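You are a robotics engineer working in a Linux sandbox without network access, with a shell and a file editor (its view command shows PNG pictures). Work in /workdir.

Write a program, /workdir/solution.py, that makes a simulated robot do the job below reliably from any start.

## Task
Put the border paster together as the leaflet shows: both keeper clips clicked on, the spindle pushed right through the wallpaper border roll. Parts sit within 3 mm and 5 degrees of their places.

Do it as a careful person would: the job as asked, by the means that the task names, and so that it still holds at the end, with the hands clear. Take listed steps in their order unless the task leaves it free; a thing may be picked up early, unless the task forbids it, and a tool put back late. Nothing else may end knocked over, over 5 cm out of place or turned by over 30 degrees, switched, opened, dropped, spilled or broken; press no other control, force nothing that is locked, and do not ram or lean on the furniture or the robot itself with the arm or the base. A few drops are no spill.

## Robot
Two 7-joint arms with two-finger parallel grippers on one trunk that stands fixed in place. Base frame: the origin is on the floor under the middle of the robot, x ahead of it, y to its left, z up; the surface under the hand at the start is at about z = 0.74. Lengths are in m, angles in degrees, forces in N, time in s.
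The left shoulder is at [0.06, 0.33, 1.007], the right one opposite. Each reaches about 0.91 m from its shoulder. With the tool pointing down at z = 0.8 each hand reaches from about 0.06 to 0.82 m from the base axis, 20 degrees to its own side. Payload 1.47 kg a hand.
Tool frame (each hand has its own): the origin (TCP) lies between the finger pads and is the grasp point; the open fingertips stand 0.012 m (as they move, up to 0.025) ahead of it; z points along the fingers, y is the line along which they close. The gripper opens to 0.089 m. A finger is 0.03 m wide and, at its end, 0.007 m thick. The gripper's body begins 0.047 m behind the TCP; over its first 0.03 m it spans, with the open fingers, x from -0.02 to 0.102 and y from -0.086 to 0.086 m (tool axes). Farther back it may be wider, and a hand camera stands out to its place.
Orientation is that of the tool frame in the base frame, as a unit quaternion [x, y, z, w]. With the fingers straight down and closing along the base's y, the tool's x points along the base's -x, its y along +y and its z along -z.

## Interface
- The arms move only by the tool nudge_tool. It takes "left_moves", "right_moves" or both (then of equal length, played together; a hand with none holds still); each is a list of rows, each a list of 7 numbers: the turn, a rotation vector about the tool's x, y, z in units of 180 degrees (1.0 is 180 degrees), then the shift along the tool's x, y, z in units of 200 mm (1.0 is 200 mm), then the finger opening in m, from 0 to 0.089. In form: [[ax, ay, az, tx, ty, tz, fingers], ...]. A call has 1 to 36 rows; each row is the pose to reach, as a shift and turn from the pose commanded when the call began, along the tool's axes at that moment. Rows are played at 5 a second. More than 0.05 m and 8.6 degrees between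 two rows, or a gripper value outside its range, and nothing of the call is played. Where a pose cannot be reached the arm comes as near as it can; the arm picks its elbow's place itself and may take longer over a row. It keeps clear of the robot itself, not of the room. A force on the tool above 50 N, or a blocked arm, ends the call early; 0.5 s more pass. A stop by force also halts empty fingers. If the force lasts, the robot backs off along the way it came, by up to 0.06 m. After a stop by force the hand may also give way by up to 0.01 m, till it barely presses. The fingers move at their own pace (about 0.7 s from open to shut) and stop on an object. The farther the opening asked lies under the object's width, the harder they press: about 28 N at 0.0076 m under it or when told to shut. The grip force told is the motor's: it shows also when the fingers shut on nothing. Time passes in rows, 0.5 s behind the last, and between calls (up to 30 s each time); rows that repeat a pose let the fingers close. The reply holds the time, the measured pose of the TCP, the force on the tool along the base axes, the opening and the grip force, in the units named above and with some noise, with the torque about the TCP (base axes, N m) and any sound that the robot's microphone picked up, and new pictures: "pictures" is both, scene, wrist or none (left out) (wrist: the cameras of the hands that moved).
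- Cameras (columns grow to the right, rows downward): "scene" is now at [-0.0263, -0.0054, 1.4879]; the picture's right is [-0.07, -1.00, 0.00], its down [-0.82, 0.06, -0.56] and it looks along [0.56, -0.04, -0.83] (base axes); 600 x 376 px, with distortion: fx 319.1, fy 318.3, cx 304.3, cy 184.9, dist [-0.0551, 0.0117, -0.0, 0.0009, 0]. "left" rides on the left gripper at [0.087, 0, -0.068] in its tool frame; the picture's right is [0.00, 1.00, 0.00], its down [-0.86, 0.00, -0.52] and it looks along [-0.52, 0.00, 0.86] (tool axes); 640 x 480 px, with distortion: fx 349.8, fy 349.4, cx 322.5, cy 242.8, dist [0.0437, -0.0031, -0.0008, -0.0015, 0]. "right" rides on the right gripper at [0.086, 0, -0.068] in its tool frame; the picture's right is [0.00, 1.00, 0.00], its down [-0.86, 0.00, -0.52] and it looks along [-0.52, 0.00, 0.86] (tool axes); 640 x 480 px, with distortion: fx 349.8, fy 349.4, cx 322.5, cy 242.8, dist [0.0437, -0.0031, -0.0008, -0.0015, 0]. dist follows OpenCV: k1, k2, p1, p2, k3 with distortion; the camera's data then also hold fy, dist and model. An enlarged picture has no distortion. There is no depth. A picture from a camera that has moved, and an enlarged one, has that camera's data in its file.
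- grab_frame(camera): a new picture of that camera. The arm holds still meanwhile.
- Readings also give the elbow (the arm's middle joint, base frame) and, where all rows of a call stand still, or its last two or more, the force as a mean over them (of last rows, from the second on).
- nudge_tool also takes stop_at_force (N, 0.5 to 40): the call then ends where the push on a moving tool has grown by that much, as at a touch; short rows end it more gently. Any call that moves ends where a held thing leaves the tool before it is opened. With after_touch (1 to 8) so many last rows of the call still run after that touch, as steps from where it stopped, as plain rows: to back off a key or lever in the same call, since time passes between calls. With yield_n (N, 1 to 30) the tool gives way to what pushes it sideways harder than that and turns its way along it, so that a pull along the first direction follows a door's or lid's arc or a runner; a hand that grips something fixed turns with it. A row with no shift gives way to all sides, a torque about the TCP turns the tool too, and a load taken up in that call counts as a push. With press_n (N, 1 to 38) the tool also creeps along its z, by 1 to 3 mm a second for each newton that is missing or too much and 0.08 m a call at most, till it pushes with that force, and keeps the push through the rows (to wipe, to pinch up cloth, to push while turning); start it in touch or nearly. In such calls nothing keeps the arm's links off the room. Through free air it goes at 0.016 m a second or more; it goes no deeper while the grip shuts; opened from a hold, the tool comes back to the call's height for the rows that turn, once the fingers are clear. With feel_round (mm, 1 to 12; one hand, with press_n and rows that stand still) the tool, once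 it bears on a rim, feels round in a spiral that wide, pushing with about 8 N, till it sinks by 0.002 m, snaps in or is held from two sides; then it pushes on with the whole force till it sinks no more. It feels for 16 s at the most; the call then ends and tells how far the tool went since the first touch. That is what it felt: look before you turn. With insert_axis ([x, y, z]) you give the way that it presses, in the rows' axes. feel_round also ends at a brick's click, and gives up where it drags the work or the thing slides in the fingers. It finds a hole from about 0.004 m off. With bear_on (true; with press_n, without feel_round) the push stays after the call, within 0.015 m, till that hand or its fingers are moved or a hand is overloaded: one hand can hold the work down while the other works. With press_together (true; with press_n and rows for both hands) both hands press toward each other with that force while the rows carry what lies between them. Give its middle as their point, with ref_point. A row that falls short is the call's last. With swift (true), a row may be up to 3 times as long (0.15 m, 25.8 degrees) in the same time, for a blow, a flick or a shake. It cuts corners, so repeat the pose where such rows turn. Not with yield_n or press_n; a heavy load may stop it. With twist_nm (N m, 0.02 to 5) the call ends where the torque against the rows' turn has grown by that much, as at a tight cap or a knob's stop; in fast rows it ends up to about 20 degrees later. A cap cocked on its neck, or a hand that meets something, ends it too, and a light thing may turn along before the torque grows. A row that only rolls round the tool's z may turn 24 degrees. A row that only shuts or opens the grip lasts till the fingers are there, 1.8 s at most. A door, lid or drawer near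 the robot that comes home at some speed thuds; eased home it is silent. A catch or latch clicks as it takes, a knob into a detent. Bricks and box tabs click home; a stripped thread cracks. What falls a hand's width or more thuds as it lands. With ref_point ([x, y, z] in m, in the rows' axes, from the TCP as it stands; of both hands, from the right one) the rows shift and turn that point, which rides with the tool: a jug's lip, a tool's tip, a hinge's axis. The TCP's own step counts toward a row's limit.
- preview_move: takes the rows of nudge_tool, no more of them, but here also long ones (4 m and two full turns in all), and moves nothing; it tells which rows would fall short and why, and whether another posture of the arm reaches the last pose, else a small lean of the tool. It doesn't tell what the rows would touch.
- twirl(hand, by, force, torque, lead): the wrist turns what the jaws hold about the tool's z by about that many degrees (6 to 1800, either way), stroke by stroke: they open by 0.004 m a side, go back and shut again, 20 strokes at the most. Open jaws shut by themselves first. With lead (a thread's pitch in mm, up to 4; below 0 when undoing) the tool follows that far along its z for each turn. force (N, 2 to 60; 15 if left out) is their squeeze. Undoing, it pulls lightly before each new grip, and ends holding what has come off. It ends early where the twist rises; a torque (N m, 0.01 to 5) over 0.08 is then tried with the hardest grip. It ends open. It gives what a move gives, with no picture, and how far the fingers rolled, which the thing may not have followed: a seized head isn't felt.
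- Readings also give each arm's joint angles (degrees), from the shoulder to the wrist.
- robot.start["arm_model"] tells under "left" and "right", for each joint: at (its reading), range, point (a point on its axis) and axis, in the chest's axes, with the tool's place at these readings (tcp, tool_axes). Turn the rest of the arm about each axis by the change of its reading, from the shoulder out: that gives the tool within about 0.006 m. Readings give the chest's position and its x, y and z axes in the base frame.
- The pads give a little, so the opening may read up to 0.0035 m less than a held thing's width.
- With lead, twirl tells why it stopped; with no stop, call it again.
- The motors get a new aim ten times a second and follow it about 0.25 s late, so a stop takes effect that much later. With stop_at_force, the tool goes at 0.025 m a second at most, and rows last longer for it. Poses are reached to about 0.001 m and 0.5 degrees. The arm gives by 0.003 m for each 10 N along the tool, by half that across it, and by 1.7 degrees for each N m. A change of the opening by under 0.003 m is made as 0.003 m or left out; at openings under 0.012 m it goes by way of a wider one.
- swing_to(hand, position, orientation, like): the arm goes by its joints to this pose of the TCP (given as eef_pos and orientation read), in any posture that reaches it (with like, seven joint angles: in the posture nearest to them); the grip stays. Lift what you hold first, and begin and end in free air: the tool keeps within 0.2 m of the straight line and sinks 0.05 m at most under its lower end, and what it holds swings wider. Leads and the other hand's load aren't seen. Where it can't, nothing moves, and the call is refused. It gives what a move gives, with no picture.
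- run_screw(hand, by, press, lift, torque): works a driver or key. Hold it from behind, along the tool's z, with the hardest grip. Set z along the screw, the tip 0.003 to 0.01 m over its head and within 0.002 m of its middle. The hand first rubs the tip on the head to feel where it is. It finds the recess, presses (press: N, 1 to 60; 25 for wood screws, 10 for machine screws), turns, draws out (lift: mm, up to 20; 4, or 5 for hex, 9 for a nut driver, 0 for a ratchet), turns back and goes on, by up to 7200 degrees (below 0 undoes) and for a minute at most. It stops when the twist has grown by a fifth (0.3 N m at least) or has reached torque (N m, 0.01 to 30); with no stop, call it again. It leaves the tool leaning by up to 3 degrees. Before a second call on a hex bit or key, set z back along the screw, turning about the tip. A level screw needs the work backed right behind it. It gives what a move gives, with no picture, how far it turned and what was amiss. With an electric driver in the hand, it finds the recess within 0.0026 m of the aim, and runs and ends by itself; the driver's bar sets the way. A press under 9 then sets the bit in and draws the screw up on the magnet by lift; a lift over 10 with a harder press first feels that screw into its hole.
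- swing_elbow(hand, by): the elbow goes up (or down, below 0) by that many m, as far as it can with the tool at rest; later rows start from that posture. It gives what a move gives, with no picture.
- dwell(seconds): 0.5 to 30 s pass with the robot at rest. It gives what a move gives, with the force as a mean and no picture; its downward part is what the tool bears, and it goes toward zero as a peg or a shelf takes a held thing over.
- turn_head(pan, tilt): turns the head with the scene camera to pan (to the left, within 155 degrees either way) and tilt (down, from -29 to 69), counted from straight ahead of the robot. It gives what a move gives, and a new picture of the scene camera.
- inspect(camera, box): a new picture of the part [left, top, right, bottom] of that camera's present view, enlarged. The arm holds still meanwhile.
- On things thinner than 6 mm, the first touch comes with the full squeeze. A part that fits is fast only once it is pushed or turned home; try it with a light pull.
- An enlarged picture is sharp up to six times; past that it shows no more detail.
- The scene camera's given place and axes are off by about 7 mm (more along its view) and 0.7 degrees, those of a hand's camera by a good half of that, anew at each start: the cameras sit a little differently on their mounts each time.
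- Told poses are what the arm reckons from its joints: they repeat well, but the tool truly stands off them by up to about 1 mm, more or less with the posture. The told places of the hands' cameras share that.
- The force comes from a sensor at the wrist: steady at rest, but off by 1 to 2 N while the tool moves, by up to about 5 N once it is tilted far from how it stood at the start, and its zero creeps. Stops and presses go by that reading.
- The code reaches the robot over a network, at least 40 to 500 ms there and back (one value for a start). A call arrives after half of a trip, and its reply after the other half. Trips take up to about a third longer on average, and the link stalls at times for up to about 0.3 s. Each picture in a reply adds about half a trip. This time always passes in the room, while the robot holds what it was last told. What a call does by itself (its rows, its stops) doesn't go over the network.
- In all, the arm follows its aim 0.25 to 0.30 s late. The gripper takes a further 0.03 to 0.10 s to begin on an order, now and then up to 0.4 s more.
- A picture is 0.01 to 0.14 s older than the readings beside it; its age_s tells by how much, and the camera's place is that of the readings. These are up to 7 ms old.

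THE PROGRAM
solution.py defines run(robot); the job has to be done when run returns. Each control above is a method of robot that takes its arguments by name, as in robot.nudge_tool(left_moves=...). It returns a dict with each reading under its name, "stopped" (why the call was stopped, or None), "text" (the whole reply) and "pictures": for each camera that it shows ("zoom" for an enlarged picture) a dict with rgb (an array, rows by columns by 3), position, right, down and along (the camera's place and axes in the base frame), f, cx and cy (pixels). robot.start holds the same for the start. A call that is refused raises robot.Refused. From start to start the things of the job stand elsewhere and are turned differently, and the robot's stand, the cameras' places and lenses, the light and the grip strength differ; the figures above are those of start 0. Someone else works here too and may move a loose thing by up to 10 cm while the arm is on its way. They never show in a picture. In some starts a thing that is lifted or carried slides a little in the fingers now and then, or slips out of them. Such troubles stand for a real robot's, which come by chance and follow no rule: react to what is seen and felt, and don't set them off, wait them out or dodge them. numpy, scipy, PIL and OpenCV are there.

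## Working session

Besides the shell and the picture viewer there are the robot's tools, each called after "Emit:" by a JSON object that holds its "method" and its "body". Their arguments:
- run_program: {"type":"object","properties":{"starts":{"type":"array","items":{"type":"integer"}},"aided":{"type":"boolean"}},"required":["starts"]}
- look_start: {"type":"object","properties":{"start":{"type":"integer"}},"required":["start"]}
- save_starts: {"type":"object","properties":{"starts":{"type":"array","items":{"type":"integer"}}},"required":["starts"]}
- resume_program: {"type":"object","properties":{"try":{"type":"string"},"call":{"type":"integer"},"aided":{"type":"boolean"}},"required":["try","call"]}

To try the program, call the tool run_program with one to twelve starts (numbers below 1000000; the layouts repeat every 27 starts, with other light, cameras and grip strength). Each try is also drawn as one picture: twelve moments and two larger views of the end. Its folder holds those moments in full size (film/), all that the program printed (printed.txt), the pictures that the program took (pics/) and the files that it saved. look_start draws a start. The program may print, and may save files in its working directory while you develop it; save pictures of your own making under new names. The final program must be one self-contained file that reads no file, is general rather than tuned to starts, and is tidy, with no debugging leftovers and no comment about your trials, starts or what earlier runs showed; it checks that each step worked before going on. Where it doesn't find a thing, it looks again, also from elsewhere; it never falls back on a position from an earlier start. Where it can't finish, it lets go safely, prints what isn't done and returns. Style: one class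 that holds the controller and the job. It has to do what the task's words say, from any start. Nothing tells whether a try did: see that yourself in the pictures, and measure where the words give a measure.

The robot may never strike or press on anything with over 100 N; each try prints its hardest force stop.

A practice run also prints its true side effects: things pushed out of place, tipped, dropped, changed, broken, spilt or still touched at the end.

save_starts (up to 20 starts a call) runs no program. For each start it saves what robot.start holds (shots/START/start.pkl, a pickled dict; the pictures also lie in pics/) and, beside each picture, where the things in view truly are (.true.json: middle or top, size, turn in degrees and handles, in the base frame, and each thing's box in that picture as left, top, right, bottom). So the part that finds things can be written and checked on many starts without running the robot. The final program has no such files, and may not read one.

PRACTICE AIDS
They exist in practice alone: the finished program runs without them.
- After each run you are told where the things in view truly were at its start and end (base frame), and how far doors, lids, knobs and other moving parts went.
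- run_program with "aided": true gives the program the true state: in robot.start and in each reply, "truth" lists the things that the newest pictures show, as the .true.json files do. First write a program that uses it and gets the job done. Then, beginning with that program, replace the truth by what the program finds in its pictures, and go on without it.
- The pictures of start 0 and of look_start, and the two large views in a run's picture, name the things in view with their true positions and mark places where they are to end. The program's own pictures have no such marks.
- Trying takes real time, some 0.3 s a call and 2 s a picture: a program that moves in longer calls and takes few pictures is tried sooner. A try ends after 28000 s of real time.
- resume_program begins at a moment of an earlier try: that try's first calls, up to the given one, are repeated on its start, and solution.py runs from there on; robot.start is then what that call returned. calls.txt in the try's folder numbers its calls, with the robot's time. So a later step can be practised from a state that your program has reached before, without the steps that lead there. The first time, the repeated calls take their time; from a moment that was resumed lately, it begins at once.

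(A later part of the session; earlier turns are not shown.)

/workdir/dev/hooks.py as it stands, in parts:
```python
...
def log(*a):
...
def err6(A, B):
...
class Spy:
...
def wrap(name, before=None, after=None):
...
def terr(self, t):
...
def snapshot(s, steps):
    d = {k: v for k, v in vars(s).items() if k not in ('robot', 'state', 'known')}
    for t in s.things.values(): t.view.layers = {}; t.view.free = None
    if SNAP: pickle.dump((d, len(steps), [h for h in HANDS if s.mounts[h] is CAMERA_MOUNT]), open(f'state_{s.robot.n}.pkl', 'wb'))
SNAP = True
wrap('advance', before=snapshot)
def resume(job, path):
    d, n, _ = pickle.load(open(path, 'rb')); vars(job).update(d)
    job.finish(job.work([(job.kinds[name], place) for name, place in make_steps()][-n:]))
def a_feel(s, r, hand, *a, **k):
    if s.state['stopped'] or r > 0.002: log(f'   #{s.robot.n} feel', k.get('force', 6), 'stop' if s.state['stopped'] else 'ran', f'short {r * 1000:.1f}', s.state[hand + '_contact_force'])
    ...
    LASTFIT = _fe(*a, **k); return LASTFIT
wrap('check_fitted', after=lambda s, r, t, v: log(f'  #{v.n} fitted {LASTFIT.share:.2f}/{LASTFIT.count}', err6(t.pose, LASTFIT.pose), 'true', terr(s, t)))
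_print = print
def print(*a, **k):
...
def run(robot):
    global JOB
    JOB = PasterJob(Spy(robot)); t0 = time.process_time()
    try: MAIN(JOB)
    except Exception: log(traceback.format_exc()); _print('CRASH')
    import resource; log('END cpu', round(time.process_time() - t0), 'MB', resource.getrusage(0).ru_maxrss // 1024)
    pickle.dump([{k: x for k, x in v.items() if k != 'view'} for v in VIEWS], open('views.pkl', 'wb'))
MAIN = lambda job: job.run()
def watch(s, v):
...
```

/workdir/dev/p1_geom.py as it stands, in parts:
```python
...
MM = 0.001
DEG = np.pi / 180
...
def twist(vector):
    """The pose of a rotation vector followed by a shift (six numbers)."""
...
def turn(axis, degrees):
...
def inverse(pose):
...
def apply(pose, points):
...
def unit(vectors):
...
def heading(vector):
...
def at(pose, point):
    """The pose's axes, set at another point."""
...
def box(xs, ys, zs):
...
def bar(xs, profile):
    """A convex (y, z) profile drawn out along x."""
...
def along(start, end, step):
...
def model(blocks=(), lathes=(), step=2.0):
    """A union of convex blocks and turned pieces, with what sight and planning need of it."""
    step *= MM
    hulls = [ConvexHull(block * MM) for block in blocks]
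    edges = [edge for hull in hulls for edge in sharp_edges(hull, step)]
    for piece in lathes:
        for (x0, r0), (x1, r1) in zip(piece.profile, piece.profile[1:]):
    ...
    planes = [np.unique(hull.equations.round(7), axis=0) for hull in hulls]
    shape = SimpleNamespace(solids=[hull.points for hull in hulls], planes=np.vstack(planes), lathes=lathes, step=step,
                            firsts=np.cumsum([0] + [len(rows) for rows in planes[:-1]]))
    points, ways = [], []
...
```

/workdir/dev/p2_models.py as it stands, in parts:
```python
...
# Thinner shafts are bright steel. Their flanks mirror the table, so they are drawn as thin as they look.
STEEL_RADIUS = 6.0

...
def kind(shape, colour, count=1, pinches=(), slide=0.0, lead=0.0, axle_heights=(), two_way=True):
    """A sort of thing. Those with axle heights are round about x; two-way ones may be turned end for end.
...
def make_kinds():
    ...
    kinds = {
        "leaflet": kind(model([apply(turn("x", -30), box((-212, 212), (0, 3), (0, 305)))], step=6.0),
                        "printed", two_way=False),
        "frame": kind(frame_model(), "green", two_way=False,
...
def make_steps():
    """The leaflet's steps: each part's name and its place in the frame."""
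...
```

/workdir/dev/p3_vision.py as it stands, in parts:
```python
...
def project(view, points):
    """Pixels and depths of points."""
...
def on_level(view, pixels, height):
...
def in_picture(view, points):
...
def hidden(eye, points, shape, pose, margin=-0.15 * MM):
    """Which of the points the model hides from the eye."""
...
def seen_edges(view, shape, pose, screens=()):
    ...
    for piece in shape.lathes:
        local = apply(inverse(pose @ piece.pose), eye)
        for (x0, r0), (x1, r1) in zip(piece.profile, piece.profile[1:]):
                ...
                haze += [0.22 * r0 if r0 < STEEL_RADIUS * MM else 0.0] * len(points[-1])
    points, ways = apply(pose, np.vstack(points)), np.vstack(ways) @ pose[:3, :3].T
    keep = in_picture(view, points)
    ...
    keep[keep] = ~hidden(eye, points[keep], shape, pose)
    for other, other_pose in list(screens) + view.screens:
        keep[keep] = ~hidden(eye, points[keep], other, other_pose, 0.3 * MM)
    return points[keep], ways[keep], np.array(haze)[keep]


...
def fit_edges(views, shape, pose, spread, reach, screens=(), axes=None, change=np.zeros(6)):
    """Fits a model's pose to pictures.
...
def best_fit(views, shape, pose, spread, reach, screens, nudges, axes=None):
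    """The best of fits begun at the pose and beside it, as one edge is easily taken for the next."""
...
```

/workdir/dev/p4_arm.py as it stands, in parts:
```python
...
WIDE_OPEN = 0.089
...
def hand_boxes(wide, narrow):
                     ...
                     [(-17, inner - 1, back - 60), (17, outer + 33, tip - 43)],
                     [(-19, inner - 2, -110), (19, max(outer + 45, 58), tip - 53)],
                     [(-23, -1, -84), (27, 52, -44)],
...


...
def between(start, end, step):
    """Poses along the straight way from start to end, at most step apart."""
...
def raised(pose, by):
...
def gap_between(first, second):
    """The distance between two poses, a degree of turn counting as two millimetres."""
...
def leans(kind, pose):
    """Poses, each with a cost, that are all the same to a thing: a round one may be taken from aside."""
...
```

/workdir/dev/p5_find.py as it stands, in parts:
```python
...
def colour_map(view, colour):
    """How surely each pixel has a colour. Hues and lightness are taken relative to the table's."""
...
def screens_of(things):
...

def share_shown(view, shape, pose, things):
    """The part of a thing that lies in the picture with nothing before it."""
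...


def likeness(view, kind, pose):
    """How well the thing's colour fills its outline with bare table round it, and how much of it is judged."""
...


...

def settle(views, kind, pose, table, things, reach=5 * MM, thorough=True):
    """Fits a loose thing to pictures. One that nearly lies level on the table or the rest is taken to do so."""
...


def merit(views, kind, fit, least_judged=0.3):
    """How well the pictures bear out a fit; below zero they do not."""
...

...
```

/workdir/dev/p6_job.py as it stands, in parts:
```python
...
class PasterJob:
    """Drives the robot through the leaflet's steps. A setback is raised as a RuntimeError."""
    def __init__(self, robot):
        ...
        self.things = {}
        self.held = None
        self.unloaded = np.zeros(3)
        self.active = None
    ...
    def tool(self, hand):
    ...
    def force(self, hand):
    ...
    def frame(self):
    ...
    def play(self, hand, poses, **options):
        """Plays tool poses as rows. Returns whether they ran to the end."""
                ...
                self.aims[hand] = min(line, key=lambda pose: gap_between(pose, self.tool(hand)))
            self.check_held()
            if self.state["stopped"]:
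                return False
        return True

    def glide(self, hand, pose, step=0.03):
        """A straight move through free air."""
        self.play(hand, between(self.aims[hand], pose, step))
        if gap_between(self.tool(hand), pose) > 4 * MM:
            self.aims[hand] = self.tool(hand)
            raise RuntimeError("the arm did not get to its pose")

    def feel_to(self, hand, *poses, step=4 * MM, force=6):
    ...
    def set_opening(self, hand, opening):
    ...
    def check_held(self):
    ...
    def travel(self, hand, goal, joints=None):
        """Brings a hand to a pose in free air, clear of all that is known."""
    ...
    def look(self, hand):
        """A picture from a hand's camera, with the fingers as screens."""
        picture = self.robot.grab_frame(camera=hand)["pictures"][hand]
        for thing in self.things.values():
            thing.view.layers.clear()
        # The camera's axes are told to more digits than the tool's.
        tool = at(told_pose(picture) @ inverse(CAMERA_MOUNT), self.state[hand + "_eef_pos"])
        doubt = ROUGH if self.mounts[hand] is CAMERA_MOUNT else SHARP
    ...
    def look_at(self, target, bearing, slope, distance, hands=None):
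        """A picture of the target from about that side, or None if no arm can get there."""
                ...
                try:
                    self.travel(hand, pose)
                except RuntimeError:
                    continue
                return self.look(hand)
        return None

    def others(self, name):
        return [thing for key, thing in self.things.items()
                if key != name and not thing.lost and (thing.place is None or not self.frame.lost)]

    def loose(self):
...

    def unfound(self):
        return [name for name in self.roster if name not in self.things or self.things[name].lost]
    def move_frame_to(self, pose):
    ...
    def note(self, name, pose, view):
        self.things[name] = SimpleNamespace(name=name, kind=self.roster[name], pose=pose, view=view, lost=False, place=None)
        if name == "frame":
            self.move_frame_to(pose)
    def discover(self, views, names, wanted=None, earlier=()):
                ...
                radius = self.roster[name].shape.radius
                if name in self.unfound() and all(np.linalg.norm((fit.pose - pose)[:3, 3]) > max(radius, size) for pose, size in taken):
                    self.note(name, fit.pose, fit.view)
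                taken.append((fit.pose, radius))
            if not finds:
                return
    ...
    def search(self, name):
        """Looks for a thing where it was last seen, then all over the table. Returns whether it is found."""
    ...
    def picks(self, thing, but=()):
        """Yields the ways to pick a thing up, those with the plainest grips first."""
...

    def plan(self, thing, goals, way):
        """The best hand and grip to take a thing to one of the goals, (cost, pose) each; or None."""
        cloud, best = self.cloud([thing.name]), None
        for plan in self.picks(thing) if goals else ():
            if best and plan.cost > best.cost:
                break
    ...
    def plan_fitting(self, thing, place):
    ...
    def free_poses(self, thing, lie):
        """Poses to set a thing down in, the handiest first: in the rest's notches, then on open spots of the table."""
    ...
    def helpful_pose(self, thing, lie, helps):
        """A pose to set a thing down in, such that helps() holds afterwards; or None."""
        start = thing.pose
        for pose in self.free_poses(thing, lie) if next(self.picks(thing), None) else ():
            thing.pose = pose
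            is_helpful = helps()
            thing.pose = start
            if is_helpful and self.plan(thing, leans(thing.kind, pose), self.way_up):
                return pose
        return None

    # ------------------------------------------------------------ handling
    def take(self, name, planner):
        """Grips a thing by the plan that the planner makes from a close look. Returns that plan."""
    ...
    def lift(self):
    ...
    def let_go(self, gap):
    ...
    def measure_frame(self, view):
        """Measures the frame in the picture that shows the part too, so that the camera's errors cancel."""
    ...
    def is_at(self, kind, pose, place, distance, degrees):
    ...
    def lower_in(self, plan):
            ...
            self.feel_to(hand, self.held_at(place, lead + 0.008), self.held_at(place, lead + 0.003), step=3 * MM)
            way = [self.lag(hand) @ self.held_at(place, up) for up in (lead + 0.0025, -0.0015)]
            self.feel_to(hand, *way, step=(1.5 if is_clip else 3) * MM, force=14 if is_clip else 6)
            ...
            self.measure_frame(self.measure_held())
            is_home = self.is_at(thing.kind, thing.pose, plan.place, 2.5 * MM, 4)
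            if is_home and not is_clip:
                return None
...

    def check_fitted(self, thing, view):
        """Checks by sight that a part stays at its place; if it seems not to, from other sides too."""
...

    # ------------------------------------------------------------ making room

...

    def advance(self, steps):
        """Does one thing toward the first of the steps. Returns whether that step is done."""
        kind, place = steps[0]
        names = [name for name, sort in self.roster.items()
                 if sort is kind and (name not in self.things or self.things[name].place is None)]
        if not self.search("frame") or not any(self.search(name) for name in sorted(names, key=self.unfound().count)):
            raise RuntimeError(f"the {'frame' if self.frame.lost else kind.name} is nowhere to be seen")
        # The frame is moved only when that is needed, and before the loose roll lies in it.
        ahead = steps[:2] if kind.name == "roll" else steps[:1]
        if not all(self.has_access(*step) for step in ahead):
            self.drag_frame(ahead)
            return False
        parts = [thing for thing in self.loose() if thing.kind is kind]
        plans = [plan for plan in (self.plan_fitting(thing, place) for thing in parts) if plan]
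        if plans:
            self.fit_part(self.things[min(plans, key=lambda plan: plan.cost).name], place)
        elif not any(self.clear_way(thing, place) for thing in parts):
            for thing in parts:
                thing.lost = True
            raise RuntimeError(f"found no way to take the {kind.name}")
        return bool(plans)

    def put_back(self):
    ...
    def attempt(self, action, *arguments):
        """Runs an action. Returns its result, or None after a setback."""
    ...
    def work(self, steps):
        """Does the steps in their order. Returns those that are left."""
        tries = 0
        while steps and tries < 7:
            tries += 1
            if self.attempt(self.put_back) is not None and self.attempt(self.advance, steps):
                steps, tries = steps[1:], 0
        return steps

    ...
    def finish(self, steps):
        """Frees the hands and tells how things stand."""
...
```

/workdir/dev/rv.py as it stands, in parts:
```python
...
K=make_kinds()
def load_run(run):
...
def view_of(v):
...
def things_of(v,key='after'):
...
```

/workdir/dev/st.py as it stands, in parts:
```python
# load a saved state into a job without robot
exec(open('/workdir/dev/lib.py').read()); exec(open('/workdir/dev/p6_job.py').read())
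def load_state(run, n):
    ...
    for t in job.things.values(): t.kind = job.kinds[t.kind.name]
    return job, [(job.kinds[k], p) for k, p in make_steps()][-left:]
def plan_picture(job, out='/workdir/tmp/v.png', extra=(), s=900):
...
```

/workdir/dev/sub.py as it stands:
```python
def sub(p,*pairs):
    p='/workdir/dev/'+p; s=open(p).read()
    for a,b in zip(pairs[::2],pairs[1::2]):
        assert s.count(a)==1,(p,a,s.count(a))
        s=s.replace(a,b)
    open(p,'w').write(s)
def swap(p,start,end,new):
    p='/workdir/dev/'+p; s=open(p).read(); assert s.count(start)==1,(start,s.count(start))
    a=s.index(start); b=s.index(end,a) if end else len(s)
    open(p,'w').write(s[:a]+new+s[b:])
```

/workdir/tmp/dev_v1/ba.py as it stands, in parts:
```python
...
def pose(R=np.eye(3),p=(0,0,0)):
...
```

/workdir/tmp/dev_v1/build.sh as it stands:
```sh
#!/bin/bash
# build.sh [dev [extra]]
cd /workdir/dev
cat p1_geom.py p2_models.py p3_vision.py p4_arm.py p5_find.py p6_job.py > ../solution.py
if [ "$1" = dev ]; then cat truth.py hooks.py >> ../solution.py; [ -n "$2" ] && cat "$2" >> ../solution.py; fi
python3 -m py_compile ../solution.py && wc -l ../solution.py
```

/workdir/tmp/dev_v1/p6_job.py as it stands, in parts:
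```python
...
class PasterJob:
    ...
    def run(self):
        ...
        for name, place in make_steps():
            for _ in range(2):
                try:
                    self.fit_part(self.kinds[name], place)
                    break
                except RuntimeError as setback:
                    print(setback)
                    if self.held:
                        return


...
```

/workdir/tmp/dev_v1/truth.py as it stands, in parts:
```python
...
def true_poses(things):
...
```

```bash
cd /workdir/dev; cat > /tmp/e.py <<'EOF'
exec(open('/workdir/dev/sub.py').read())
sub('p1_geom.py','''lathes=lathes, step=step,
                            firsts=''','''lathes=lathes, step=step,
                            riders=[], firsts=''')
sub('p2_models.py','''kind(model([apply(turn("x", -30), box((-212, 212), (0, 3), (0, 305)))], step=6.0),
                        "printed", two_way=False),''','''kind(model([bar((-212, 212), [(0, 0), (152, 264), (191, 0)])], step=8.0), "printed", two_way=False),''')
sub('p3_vision.py','''    for other, other_pose in list(screens) + view.screens:
        keep[keep]''','''    for other, other_pose in list(screens) + view.screens + [(rider, pose @ place) for rider, place in shape.riders]:
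        keep[keep]''')
sub('p4_arm.py','(19, max(outer + 45, 58), tip - 53)]','(19, 55 + 0.77 * outer, tip - 53)]')
swap('p5_find.py','def share_shown','def likeness','''def points_shown(view, shape, pose, things):
    """Points all over a thing, and which of them lie in the picture with nothing before them."""
    points = apply(pose, shape.skin[::len(shape.skin) // 300 + 1])
    shown = in_picture(view, points)
    for other, other_pose in screens_of(things) + view.screens:
        if shown.any():
            shown[shown] = ~hidden(view.pose[:3, 3], points[shown], other, other_pose)
    return points, shown


def share_shown(view, shape, pose, things):
    return points_shown(view, shape, pose, things)[1].mean()


def colour_share(views, kind, pose, things):
    """How much of what should show of a thing has its colour."""
    colours = []
    for view in views:
        points, shown = points_shown(view, kind.shape, pose, things)
        columns, rows = project(view, points[shown])[0].round().astype(int).T
        colours += list(colour_map(view, kind.colour)[rows, columns])
    return np.mean(colours) if colours else 0.0


''')
swap('p5_find.py','def settle','def merit','''def bedded(kind, pose, table, things):
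    """The pose in which a round part lies on the table and on what is under it."""
    profile = kind.shape.lathes[0].profile
    xs = np.linspace(profile[0, 0], profile[-1, 0], 60)
    radii = np.interp(xs, *profile.T)
    radii *= np.where(radii < STEEL_RADIUS * MM, 1.33, 1)
    axes, heights = at(turn("z", heading(pose[:, 0])), pose[:3, 3] * [1, 1, 0]), table + radii
    for thing in things:
        x, y, z = apply(inverse(axes) @ thing.pose, thing.kind.shape.skin).T
        index = np.searchsorted(xs[:-1], x)
        under = (np.abs(x) < xs[-2]) & (np.abs(y) < 0.7 * radii[index]) & (z < pose[2, 3] + x * pose[2, 0])
        np.maximum.at(heights, index[under], z[under] + np.sqrt(radii[index[under]] ** 2 - y[under] ** 2))
    slopes = np.linspace(-0.5, 0.5, 201)
    middles = (heights - np.outer(slopes, xs)).max(axis=1)
    return raised(axes, middles.min()) @ turn("y", -np.arctan(slopes[middles.argmin()]) / DEG)


def settle(views, kind, pose, table, things, reach=5 * MM, thorough=True):
    """Fits a loose thing to pictures. One that nearly lies on the table or on another thing is taken to do so."""
    def fit_from(start, tilt, height):
        nudges = [(0, 0, 0, 4, 0, 0), (0, 0, 0, 0, 4, 0), (0, 0, 0, 10, 0, 0)] if thorough else []
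        return best_fit(views, kind.shape, start, [tilt, tilt, 8 * DEG, 8 * MM, 8 * MM, height], reach,
                        screens_of(things), nudges, at(turn("z", heading(start[:, 0])), start[:3, 3]))

    if kind.round:
        level = at(turn("z", heading(pose[:, 0])), pose[:3, 3])
        sink = min((pose[2, 3] - table - axle for axle in kind.axle_heights), key=abs)
        is_level = abs(pose[2, 0]) < 0.05 and pose[2, 3] - sink > table + 11 * MM
    else:
        axis = np.argmax(np.abs(pose[2, :3]))
        up = pose[:3, axis] * np.sign(pose[2, axis])
        level = at(twist(np.r_[np.cross(up, [0, 0, 1]), 0, 0, 0]) @ pose, pose[:3, 3])
        sink, is_level = apply(level, kind.shape.corners)[:, 2].min() - table, up[2] > 0.998
    doubt = views[0].doubt
    if is_level and abs(sink) < 5 * MM:
        return fit_from(raised(level, -sink), 0.05 * DEG * doubt * (1 + kind.round), 0.25 * MM * doubt)
    free = low = fit_from(pose, 2.5 * DEG, 5 * MM)
    for _ in range(2 if kind.round and thorough else 0):
        bed = bedded(kind, low.pose, table, things)
        spot = on_level(views[0], project(views[0], low.pose[:3, 3])[0], bed[2, 3])[0]
        low = fit_from(at(bed, spot), 0.05 * DEG * doubt, 0.05 * MM * doubt)
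    return low if low.share > 0.8 * free.share else free


''')
sub('p6_job.py','''            self.check_held()
            if self.state["stopped"]:
                return False
        return True
''','''            # A hand that has given way is no longer aimed where it was sent.
            if np.linalg.norm(self.force(hand)) < 2.5 and gap_between(self.aims[hand], self.tool(hand)) > 3 * MM:
                self.aims[hand] = self.tool(hand)
            self.check_held()
            if self.state["stopped"]:
                return False
        return True
''','''        self.play(hand, between(self.aims[hand], pose, step))
        if gap_between(self.tool(hand), pose) > 4 * MM:
            self.aims[hand] = self.tool(hand)
            raise RuntimeError("the arm did not get to its pose")
''','''        for _ in range(2):
            has_run = self.play(hand, between(self.aims[hand], pose, step))
            if gap_between(self.tool(hand), pose) < 4 * MM:
                return
            self.aims[hand] = self.tool(hand)
            if not has_run:
                break
        raise RuntimeError("the arm did not get to its pose")
''','''            self.held = None
            raise RuntimeError(f"the {name} slipped''','''            self.held = None
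            raise RuntimeError(f"the {name} slipped''',
'''                    self.travel(hand, pose)
                except RuntimeError:
                    continue
''','''                    self.travel(hand, pose)
                except RuntimeError:
                    continue
                if self.openings[hand] < WIDE_OPEN:
                    self.set_opening(hand, WIDE_OPEN)
''','''        return [thing for key, thing in self.things.items()
                if key != name and not thing.lost and (thing.place is None or not self.frame.lost)]
''','''        """The things whose whereabouts are known, but for this one and what is fitted to it."""
        return [thing for key, thing in self.things.items() if key != name and not thing.lost
                and (thing.place is None or not (self.frame.lost or name == "frame"))]
''','''        self.things[name] = SimpleNamespace(name=name, kind=self.roster[name], pose=pose, view=view, lost=False, place=None)
''','''        thing = self.things.setdefault(name, SimpleNamespace(name=name, kind=self.roster[name], place=None))
        thing.pose, thing.view, thing.lost = pose, view, False
''','''                if name in self.unfound() and all(np.linalg.norm((fit.pose - pose)[:3, 3]) > max(radius, size) for pose, size in taken):
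                    self.note(name, fit.pose, fit.view)
                taken.append((fit.pose, radius))
''','''                if all(name != other and np.linalg.norm((fit.pose - pose)[:3, 3]) > max(radius, size) for other, pose, size in taken):
                    self.note(name, fit.pose, fit.view)
                taken.append((name, fit.pose, radius))
''','''for up in (lead + 0.0025, -0.0015)]''','''for up in (lead + 0.0025, 0.002 if is_clip else -0.0015)]''',
'''            is_home = self.is_at(thing.kind, thing.pose, plan.place, 2.5 * MM, 4)
''','''            # How deep the bright rod lies in the fingers is hard to see.
            is_home = self.is_at(thing.kind, thing.pose, plan.place, (5.5 if thing.name == "rod" else 2.5) * MM, 4)
''','''        for thing in self.things.values():
            if thing.place is not None:
                thing.pose = pose @ thing.place
''','''        for thing in self.fitted():
            thing.pose = pose @ thing.place

    def set_place(self, thing, place):
        """Notes that a part is fitted at a place in the frame, or with None that it is not."""
        thing.place, thing.lost = place, place is None
        self.frame.kind.shape.riders = [(part.kind.shape, part.place) for part in self.fitted()]
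        self.move_frame_to(self.frame.pose)
''','''    def unfound(self):''','''    def fitted(self):
        return [thing for thing in self.things.values() if thing.place is not None]

    def unfound(self):''')
EOF
python3 /tmp/e.py; cd ..; cat > /tmp/a.py <<'EOF'
exec(open('/workdir/dev/rv.py').read())
import re
for run in sorted(glob.glob('/workdir/runs/01[356]_start*/views.pkl')):
    run=run.split('/')[-2]; V=load_run(run); out=[]
    for n,v in V.items():
        if v['held'] or n<24 or not v['truth']: continue
        T=things_of(v)
        if 'rod' not in T or T['rod'].place: continue
        tr=[P for k,P,_ in true_poses(v['truth']) if k=='rod']
        if not tr or np.linalg.norm(v['pose'][:3,3]-tr[0][:3,3])>0.3 or len(out)>3: continue
        view=view_of(v); oth=[t for k,t in T.items() if k!='rod' and not t.lost]
        if share_shown(view,K['rod'].shape,T['rod'].pose,oth)<0.8: continue
        f=settle([view],K['rod'],T['rod'].pose,v['table'],oth)
        out.append(f"{n}:{((T['rod'].pose-tr[0])[:3,3]*1000).round().astype(int)}->{((f.pose-tr[0])[:3,3]*1000).round().astype(int)} {f.share:.2f} p{np.degrees(f.pose[2,0]):.0f}")
    print(run,*out)
EOF
python3 /tmp/a.py
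```

```text
013_start0 271:[-2  0  3]->[-1 -1  0] 0.83 p-2 285:[-3 -1  2]->[0 0 0] 0.76 p-2 288:[0 0 0]->[-1 -1  0] 0.80 p-2
013_start1 106:[ 0 -1  3]->[-2  0  0] 0.73 p0
013_start5 158:[1 2 0]->[2 3 1] 0.76 p5
013_start9
015_start54
015_start55 105:[-1  1  1]->[-3  2  0] 0.78 p-0 232:[-2  1  1]->[-1 -1  0] 0.87 p-0
015_start68 185:[-1 -1 -1]->[-2 -2  0] 0.79 p-4
015_start71
016_start57
016_start59 161:[ 0  3 -1]->[ 0  3 -1] 0.61 p0 247:[ 0 -2 -3]->[-2  2 -1] 0.67 p-0 261:[ 0 -1 -2]->[ 0 -1 -1] 0.74 p0
016_start63 99:[ 0 -2  1]->[ 0 -1  1] 0.81 p0 120:[-1 -1  0]->[-1 -1  1] 0.91 p-0 237:[-1 -3  1]->[ 0 -3  1] 0.89 p0
016_start64 308:[-2  3  1]->[-1  2  2] 0.84 p-3 332:[0 1 3]->[1 1 2] 0.81 p-2
016_start66 94:[-1  0  1]->[-3  3  0] 0.84 p-0 102:[0 0 0]->[ 0 -1  0] 0.89 p0 108:[0 0 0]->[ 0 -1  0] 0.92 p-0 157:[0 0 0]->[-3  3  0] 0.81 p-0
016_start72 156:[1 2 4]->[3 4 1] 0.76 p-3 249:[0 2 4]->[-1  0  1] 0.88 p-3 263:[0 2 4]->[0 2 1] 0.76 p-3 338:[1 1 8]->[0 2 1] 0.83 p-3
```

```bash
cd /workdir/dev; cat > /tmp/e.py <<'EOF'
exec(open('/workdir/dev/sub.py').read())
swap('p3_vision.py','''        local = apply(inverse(pose @ piece.pose), eye)''','''    points, ways = apply(pose, np.vstack(points))''','''        local, up = apply(inverse(pose @ piece.pose), eye), (pose @ piece.pose)[2, :3]
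        for (x0, r0), (x1, r1) in zip(piece.profile, piece.profile[1:]):
            if x1 - x0 < 3 * MM:
                continue
            facing, girth = local[1:], 1.0
            cosine = (r0 + (r1 - r0) / (x1 - x0) * (local[0] - x0)) / np.hypot(*facing)
            if r0 < STEEL_RADIUS * MM:
                # Steel seems to end where it mirrors the horizon.
                facing, girth, cosine = unit(facing) + unit(up[1:]), STEEL_GIRTH, 0.66
            for side in (-1, 1) if abs(cosine) < 1 else ():
                phase = heading(facing) * DEG + side * np.arccos(cosine)
                ends = apply(piece.pose, np.outer([r0, r1], [0, np.cos(phase), np.sin(phase)]) * girth + [[x0, 0, 0], [x1, 0, 0]])
                points.append(along(*ends, shape.step))
                ways.append(np.tile(unit(ends[1] - ends[0]), (len(points[-1]), 1)))
                haze += [0.22 * r0 * (girth > 1)] * len(points[-1])
''')
sub('p2_models.py','STEEL_RADIUS = 6.0','STEEL_RADIUS, STEEL_GIRTH = 6.0, 1.33')
sub('p5_find.py','STEEL_RADIUS * MM, 1.33, 1)','STEEL_RADIUS * MM, STEEL_GIRTH, 1)')
EOF
python3 /tmp/e.py; cd ..; python3 /tmp/a.py
```

```text
013_start0 271:[-2  0  3]->[-1  1  0] 0.78 p-2 285:[-3 -1  2]->[0 0 0] 0.75 p-2 288:[0 0 0]->[-1 -1  0] 0.80 p-2
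013_start1 106:[ 0 -1  3]->[-1 -1  0] 0.75 p0
013_start5 158:[1 2 0]->[2 3 1] 0.73 p5
013_start9
015_start54
015_start55 105:[-1  1  1]->[0 2 0] 0.84 p-0 232:[-2  1  1]->[-2  1  0] 0.87 p-0
015_start68 185:[-1 -1 -1]->[-2 -4  0] 0.76 p-4
015_start71
016_start57
016_start59 161:[ 0  3 -1]->[ 0  3 -1] 0.62 p0 247:[ 0 -2 -3]->[-2  2 -1] 0.64 p-0 261:[ 0 -1 -2]->[ 0 -1 -1] 0.71 p0
016_start63 99:[ 0 -2  1]->[1 0 1] 0.82 p0 120:[-1 -1  0]->[-2 -1  1] 0.89 p-0 237:[-1 -3  1]->[-1 -3  1] 0.88 p0
016_start64 308:[-2  3  1]->[-1  3  2] 0.75 p-3 332:[0 1 3]->[0 2 2] 0.79 p-2
016_start66 94:[-1  0  1]->[-1  2  0] 0.83 p-0 102:[0 0 0]->[-2 -1  0] 0.87 p0 108:[0 0 0]->[-2 -1  0] 0.88 p-0 157:[0 0 0]->[-1  0  0] 0.80 p-0
016_start72 156:[1 2 4]->[3 4 1] 0.75 p-3 249:[0 2 4]->[0 1 1] 0.87 p-3 263:[0 2 4]->[0 2 1] 0.76 p-3 338:[1 1 8]->[0 2 1] 0.83 p-3
```

```bash
cd /workdir/dev; python3 - <<'EOF'
exec(open('/workdir/dev/sub.py').read())
sub('p3_vision.py','if r0 < STEEL_RADIUS * MM:','if max(r0, r1) < STEEL_RADIUS * MM:')
EOF
cd ..; cat > /tmp/a.py <<'EOF'
exec(open('/workdir/dev/rv.py').read())
import re,collections
steps=make_steps(); R=collections.defaultdict(list)
for run in ['015_start55','015_start68','015_start71','016_start59','016_start63','016_start66','016_start72']:
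    V=load_run(run); ns=[int(m) for m in re.findall(r'#(\d+) fitted',open(f'/workdir/runs/{run}/log.txt').read())]
    for i,n in enumerate(ns):
        v=V[n]; T=things_of(v); view=view_of(v); F=T['frame'].pose
        for j,tag in ((i,'+'),(i+1,'-')):
            if j>=13: continue
            k,pl=steps[j]; P=F@pl
            oth=[t for t in T.values() if not t.lost and np.linalg.norm((t.pose-P)[:3,3])>0.003]
            f=fit_edges([view],K[k].shape,P,[3*DEG]*3+[2*MM]*3,3*MM,screens_of(oth))
            if f.count>25: R[k+tag].append(f"{f.share*100:.0f}/{colour_share([view],K[k],P,oth)*100:.0f}"+('!' if np.linalg.norm((f.pose-P)[:3,3])>0.0025 else ''))
for k in sorted(R): print(k,*R[k])
EOF
python3 /tmp/a.py
```

```text
blue block+ 91/94 92/91 96/81 97/46 91/93 94/91 83/91 93/90 99/43 97/75 95/95 95/93 92/69 94/96
blue block- 45/0 28/0 20/0 23/0 40/0 21/0 14/0 30/0 12/0 33/0 43/0 23/0 39/0 19/0
clip+ 99/87 99/70 100/85 99/93 98/96 97/90 100/89 86/94 100/70 94/85 96/87 95/79
clip- 30/0 39/0 35/0 48/0 41/0 44/0 37/0 42/0 24/0 38/1 30/0 53/1 27/0 63/2
paste roller+ 90/92 91/96 87/94 89/90 87/95 85/91 85/94
paste roller- 13/4 21/6 19/11 15/6 28/15 27/3 34/13
press roller+ 85/90 90/84 88/94 82/93 86/85 84/86 86/86
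press roller- 12/4 10/4 29/8 28/2 34/3 16/7 21/10
rod+ 90/85 84/75 90/81 87/76
rod- 30/38 26/0 23/2 23/0 30/0
roll+ 75/99 84/99 78/100 74/99
roll- 17/85 18/86 22/86 11/84
spindle+ 63/74 95/67 79/70 88/64
spindle- 0/22
trough+ 93/93 85/94 89/95 83/100 91/98 89/97 84/96
white block+ 93/90 87/84 86/79 95/91 97/78 93/68 76/64 96/77 83/57 96/91 79/68 93/84 69/63 71/70
white block- 30/0 25/0 35/0 27/0 20/0 26/0 13/0 46/0! 14/2 19/0 35/0
wiper+ 87/85 92/82 87/81 84/78 93/70
wiper- 8/0 22/0 21/0 25/0 36/0
```

```bash
cd /workdir/dev; cat > /tmp/e.py <<'EOF'
exec(open('/workdir/dev/sub.py').read())
swap('p6_job.py','    def check_fitted','    # ------------------------------------------------------------ making room','''    def is_seen_at(self, thing, place, views):
        """Whether pictures show a part at this place in the frame. In doubt it is looked at from other sides too."""
        for bearing in (120, -120, None):
            if views:
                self.measure_frame(views[-1])
                pose, others = self.frame.pose @ place, self.others(thing.name)
                fit = fit_edges(views, thing.kind.shape, pose, [3 * DEG] * 3 + [2 * MM] * 3, 3 * MM, screens_of(others))
                if (fit.share > 0.5 and colour_share(views, thing.kind, pose, others) > 0.3
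                        and self.is_at(thing.kind, fit.pose, place, 3 * MM, 5)):
                    return True
            view = bearing and self.look_at((self.frame.pose @ place)[:3, 3], bearing, 60, 0.24)
            views = views + [view] if view else views
        return False

    def check_fitted(self, thing):
        if not self.is_seen_at(thing, thing.place, [self.look(self.active)]):
            self.set_place(thing, None)
            raise RuntimeError(f"the {thing.name} did not stay at its place")

    def fit_part(self, thing, place):
        plan = self.take(thing.name, lambda thing: self.plan_fitting(thing, place))
        self.lift()
        (self.push_through if thing.name == "spindle" else self.lower_in)(plan)
        self.set_place(thing, plan.place)
        self.let_go(plan.put.gap)

''')
swap('p6_job.py','    def advance','        # The frame is moved only','''    def advance(self, steps):
        """Does one thing toward the first of the steps. Returns whether that step is done."""
        kind, place = steps[0]
        if not self.search("frame"):
            raise RuntimeError("the frame is nowhere to be seen")
        for thing in self.fitted():
            if np.allclose(thing.place[:3, 3], place[:3, 3]):
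                self.check_fitted(thing)
                return True
        # A part that was lost over its place may have dropped right into it.
        for thing in self.loose():
            if thing.kind is kind and thing.lost and np.linalg.norm((thing.pose - self.frame.pose @ place)[:2, 3]) < 0.02:
                if self.is_seen_at(thing, place, []):
                    self.note(thing.name, self.frame.pose @ place, thing.view)
                    if kind.name != "clip":
                        self.set_place(thing, place)
                        return True
        names = [name for name, sort in self.roster.items()
                 if sort is kind and (name not in self.things or self.things[name].place is None)]
        if not any(self.search(name) for name in sorted(names, key=self.unfound().count)):
            raise RuntimeError(f"the {kind.name} is nowhere to be seen")
''')
sub('p6_job.py','''            raise RuntimeError(f"found no way to take the {kind.name}")
        return bool(plans)
''','''            raise RuntimeError(f"found no way to take the {kind.name}")
        return False
''','''        parts = [thing for thing in self.loose() if thing.kind is kind]
''','''        parts = [thing for thing in self.loose() if thing.kind is kind and not thing.lost]
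''','''        while steps and tries < 7:
            tries += 1
            if self.attempt(self.put_back) is not None and self.attempt(self.advance, steps):
                steps, tries = steps[1:], 0
''','''        while steps and tries < 14:
            tries += 1
            outcome = None if self.attempt(self.put_back) is None else self.attempt(self.advance, steps)
            if outcome:
                steps, tries = steps[1:], 0
            elif outcome is None:
                # Whatever went wrong may have shifted the frame, so it is looked at anew.
                self.frame.lost = True
''','''    def plan(self, thing, goals, way):
        """The best hand and grip to take a thing to one of the goals, (cost, pose) each; or None."""
        cloud, best = self.cloud([thing.name]), None
        for plan in self.picks(thing) if goals else ():
''','''    def plan(self, thing, goals, way, picks=None):
        """The best hand and grip to take a thing to one of the goals, (cost, pose) each; or None."""
        cloud, best = self.cloud([thing.name]), None
        for pick in (picks or self.picks(thing)) if goals else ():
            plan = SimpleNamespace(**vars(pick))
''','''        start = thing.pose
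        for pose in self.free_poses(thing, lie) if next(self.picks(thing), None) else ():
            thing.pose = pose
            is_helpful = helps()
            thing.pose = start
            if is_helpful and self.plan(thing, leans(thing.kind, pose), self.way_up):
                return pose
        return None
''','''        start, picks = thing.pose, list(itertools.islice(self.picks(thing), 400))
        for pose in self.free_poses(thing, lie) if picks else ():
            if self.plan(thing, leans(thing.kind, pose), self.way_up, picks):
                thing.pose = pose
                is_helpful = helps()
                thing.pose = start
                if is_helpful:
                    return pose
        return None
''')
swap('hooks.py','def resume(job','def a_feel','''RESUME = None
def resumed(robot):
    d, n, _ = pickle.load(open(RESUME, 'rb')); job = PasterJob.__new__(PasterJob); vars(job).update(d)
    job.robot, job.state, job.kinds = robot, robot.start, make_kinds()
    job.roster = {k: job.kinds[v.name] for k, v in job.roster.items()}
    for t in job.things.values(): t.kind = job.kinds[t.kind.name]
    job.frame.kind.shape.riders = [(p.kind.shape, p.place) for p in job.fitted()]
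    job.left = [(job.kinds[name], place) for name, place in make_steps()][-n:]
    return job
''')
sub('hooks.py','JOB = PasterJob(Spy(robot));','JOB = resumed(Spy(robot)) if RESUME else PasterJob(Spy(robot));',
'MAIN = lambda job: job.run()','MAIN = lambda job: job.finish(job.work(job.left)) if RESUME else job.run()',
'''wrap('check_fitted', after=lambda s, r, t, v: log(f'  #{v.n} fitted {LASTFIT.share:.2f}/{LASTFIT.count}', err6(t.pose, LASTFIT.pose), 'true', terr(s, t)))''',
'''wrap('is_seen_at', after=lambda s, r, t, p, v: log(f'  #{s.robot.n}', 'fitted' if r else 'NOTSEEN', f'{LASTFIT.share:.2f}/{LASTFIT.count}', err6(s.frame.pose @ p, LASTFIT.pose), 'true', terr(s, t)))''',
'''wrap('advance', before=snapshot)''','''wrap('advance', before=lambda s, st: any(np.allclose(t.place[:3, 3], st[0][1][:3, 3]) for t in s.fitted()) or snapshot(s, st))''',
'''    for t in s.things.values(): t.view.layers = {}; t.view.free = None
''','''    d['things'] = {n: SimpleNamespace(**{**vars(t), 'kind': SimpleNamespace(name=t.kind.name), 'view': SimpleNamespace(**{**vars(t.view), 'layers': {}, 'free': None})}) for n, t in s.things.items()}
    d['kinds'] = None; d['roster'] = {n: SimpleNamespace(name=k.name) for n, k in s.roster.items()}
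''')
sub('st.py','''    return job, [''','''    job.frame.kind.shape.riders = [(p.kind.shape, p.place) for p in job.fitted()]
    return job, [''')
EOF
python3 /tmp/e.py; cat > x.py <<'EOF'
RESUME = '/workdir/runs/015_start68/state_246.pkl'
def MAIN(job):
    t = job.things['clip 1']; ims = []
    for side in (1, -1):
        v = job.look_at(t.pose[:3, 3], heading(-side * t.pose[:, 2]), 50, 0.17)
        c = project(v, t.pose[:3, 3])[0][0].astype(int)
        ims.append(job.robot.inspect(camera=job.active, box=[int(c[0]-80), int(c[1]-60), int(c[0]+80), int(c[1]+60)])['pictures']['zoom']['rgb'][:, :, ::-1])
    cv2.imwrite('z.png', np.hstack(ims))
    job.finish(job.work(job.left[:1]))
EOF
cd ..; dev/build.sh dev x.py
```

```text
2042 ../solution.py
```

Emit:
{"method": "resume_program", "body": {"try": "015_start68", "call": 246, "aided": true}}

```text
start 68: the program ran to its end; ended at 579 s after 0 calls; force stops 0; side effects: none; picture: runs/018_start68/film.png
truly, at the start (base frame, m): paster frame middle [0.425, 0.081, 0.791], turned 96.0 degrees; paste trough middle [0.384, -0.104, 0.756], turned -104.0 degrees; white bearing block middle [0.259, -0.077, 0.752], turned -117.0 degrees; blue bearing block middle [0.426, -0.236, 0.757], turned 179.0 degrees; white bearing block middle [0.252, 0.039, 0.752], turned 48.0 degrees; blue bearing block middle [0.318, -0.363, 0.757], turned 137.0 degrees; ribbed paste roller middle [0.35, 0.338, 0.772], turned -78.0 degrees; press roller middle [0.418, 0.353, 0.772], turned -78.0 degrees; guide rod middle [0.508, 0.423, 0.753], turned -168.0 degrees; roll spindle middle [0.537, 0.372, 0.772], turned -78.0 degrees; wiper bar middle [0.49, -0.192, 0.75], turned 78.0 degrees; wallpaper border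 roll middle [0.476, -0.361, 0.766], turned 138.0 degrees; keeper clip middle [0.288, -0.206, 0.746], turned -57.0 degrees; keeper clip middle [0.313, -0.28, 0.746], turned -58.0 degrees; leaflet middle [0.728, -0.007, 0.873], turned -89.0 degrees; roller rest middle [0.443, 0.359, 0.758], turned -78.0 degrees
truly, at the end (base frame, m): paster frame middle [0.425, 0.081, 0.791], turned 96.0 degrees; paste trough middle [0.459, 0.084, 0.764], turned -84.0 degrees; blue bearing block middle [0.468, 0.006, 0.817], turned 96.0 degrees; white bearing block middle [0.467, 0.007, 0.788], turned 95.0 degrees; blue bearing block middle [0.452, 0.162, 0.817], turned -84.0 degrees; ribbed paste roller middle [0.46, 0.085, 0.792], turned -84.0 degrees; press roller middle [0.46, 0.083, 0.826], turned -84.0 degrees; guide rod middle [0.508, 0.425, 0.752], turned -168.0 degrees; roll spindle middle [0.537, 0.372, 0.772], turned -78.0 degrees; wiper bar middle [0.49, -0.192, 0.75], turned 78.0 degrees; wallpaper border roll middle [0.476, -0.361, 0.766], turned 138.0 degrees; keeper clip middle [0.289, -0.205, 0.746], turned -57.0 degrees; keeper clip middle [0.467, 0.007, 0.84], turned -84.0 degrees; yellow tester pot middle [0.395, -0.46, 0.755], turned -60.0 degrees; roller rest middle [0.443, 0.359, 0.758], turned -78.0 degrees; white work shorts middle [0.465, 0.878, 0.773], its own corners (two of the hem, then the upper outer ends) [[0.418, 0.888, 0.741], [0.424, 0.771, 0.741], [0.533, 0.756, 0.745], [0.558, 0.905, 0.743]], the middle of its top edge [0.487, 0.801, 0.741], 18% lying open
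truly, parts that move: green mailer left wall top turns from 90 (shut) to 0 (open) degrees: -0 at the start, -0 to -0 on the way, -0 at the end; green mailer left inner wall turns from 90 (shut) to 0 (open) degrees: -0 at the start, -0 to -0 on the way, -0 at the end
CRASH
```

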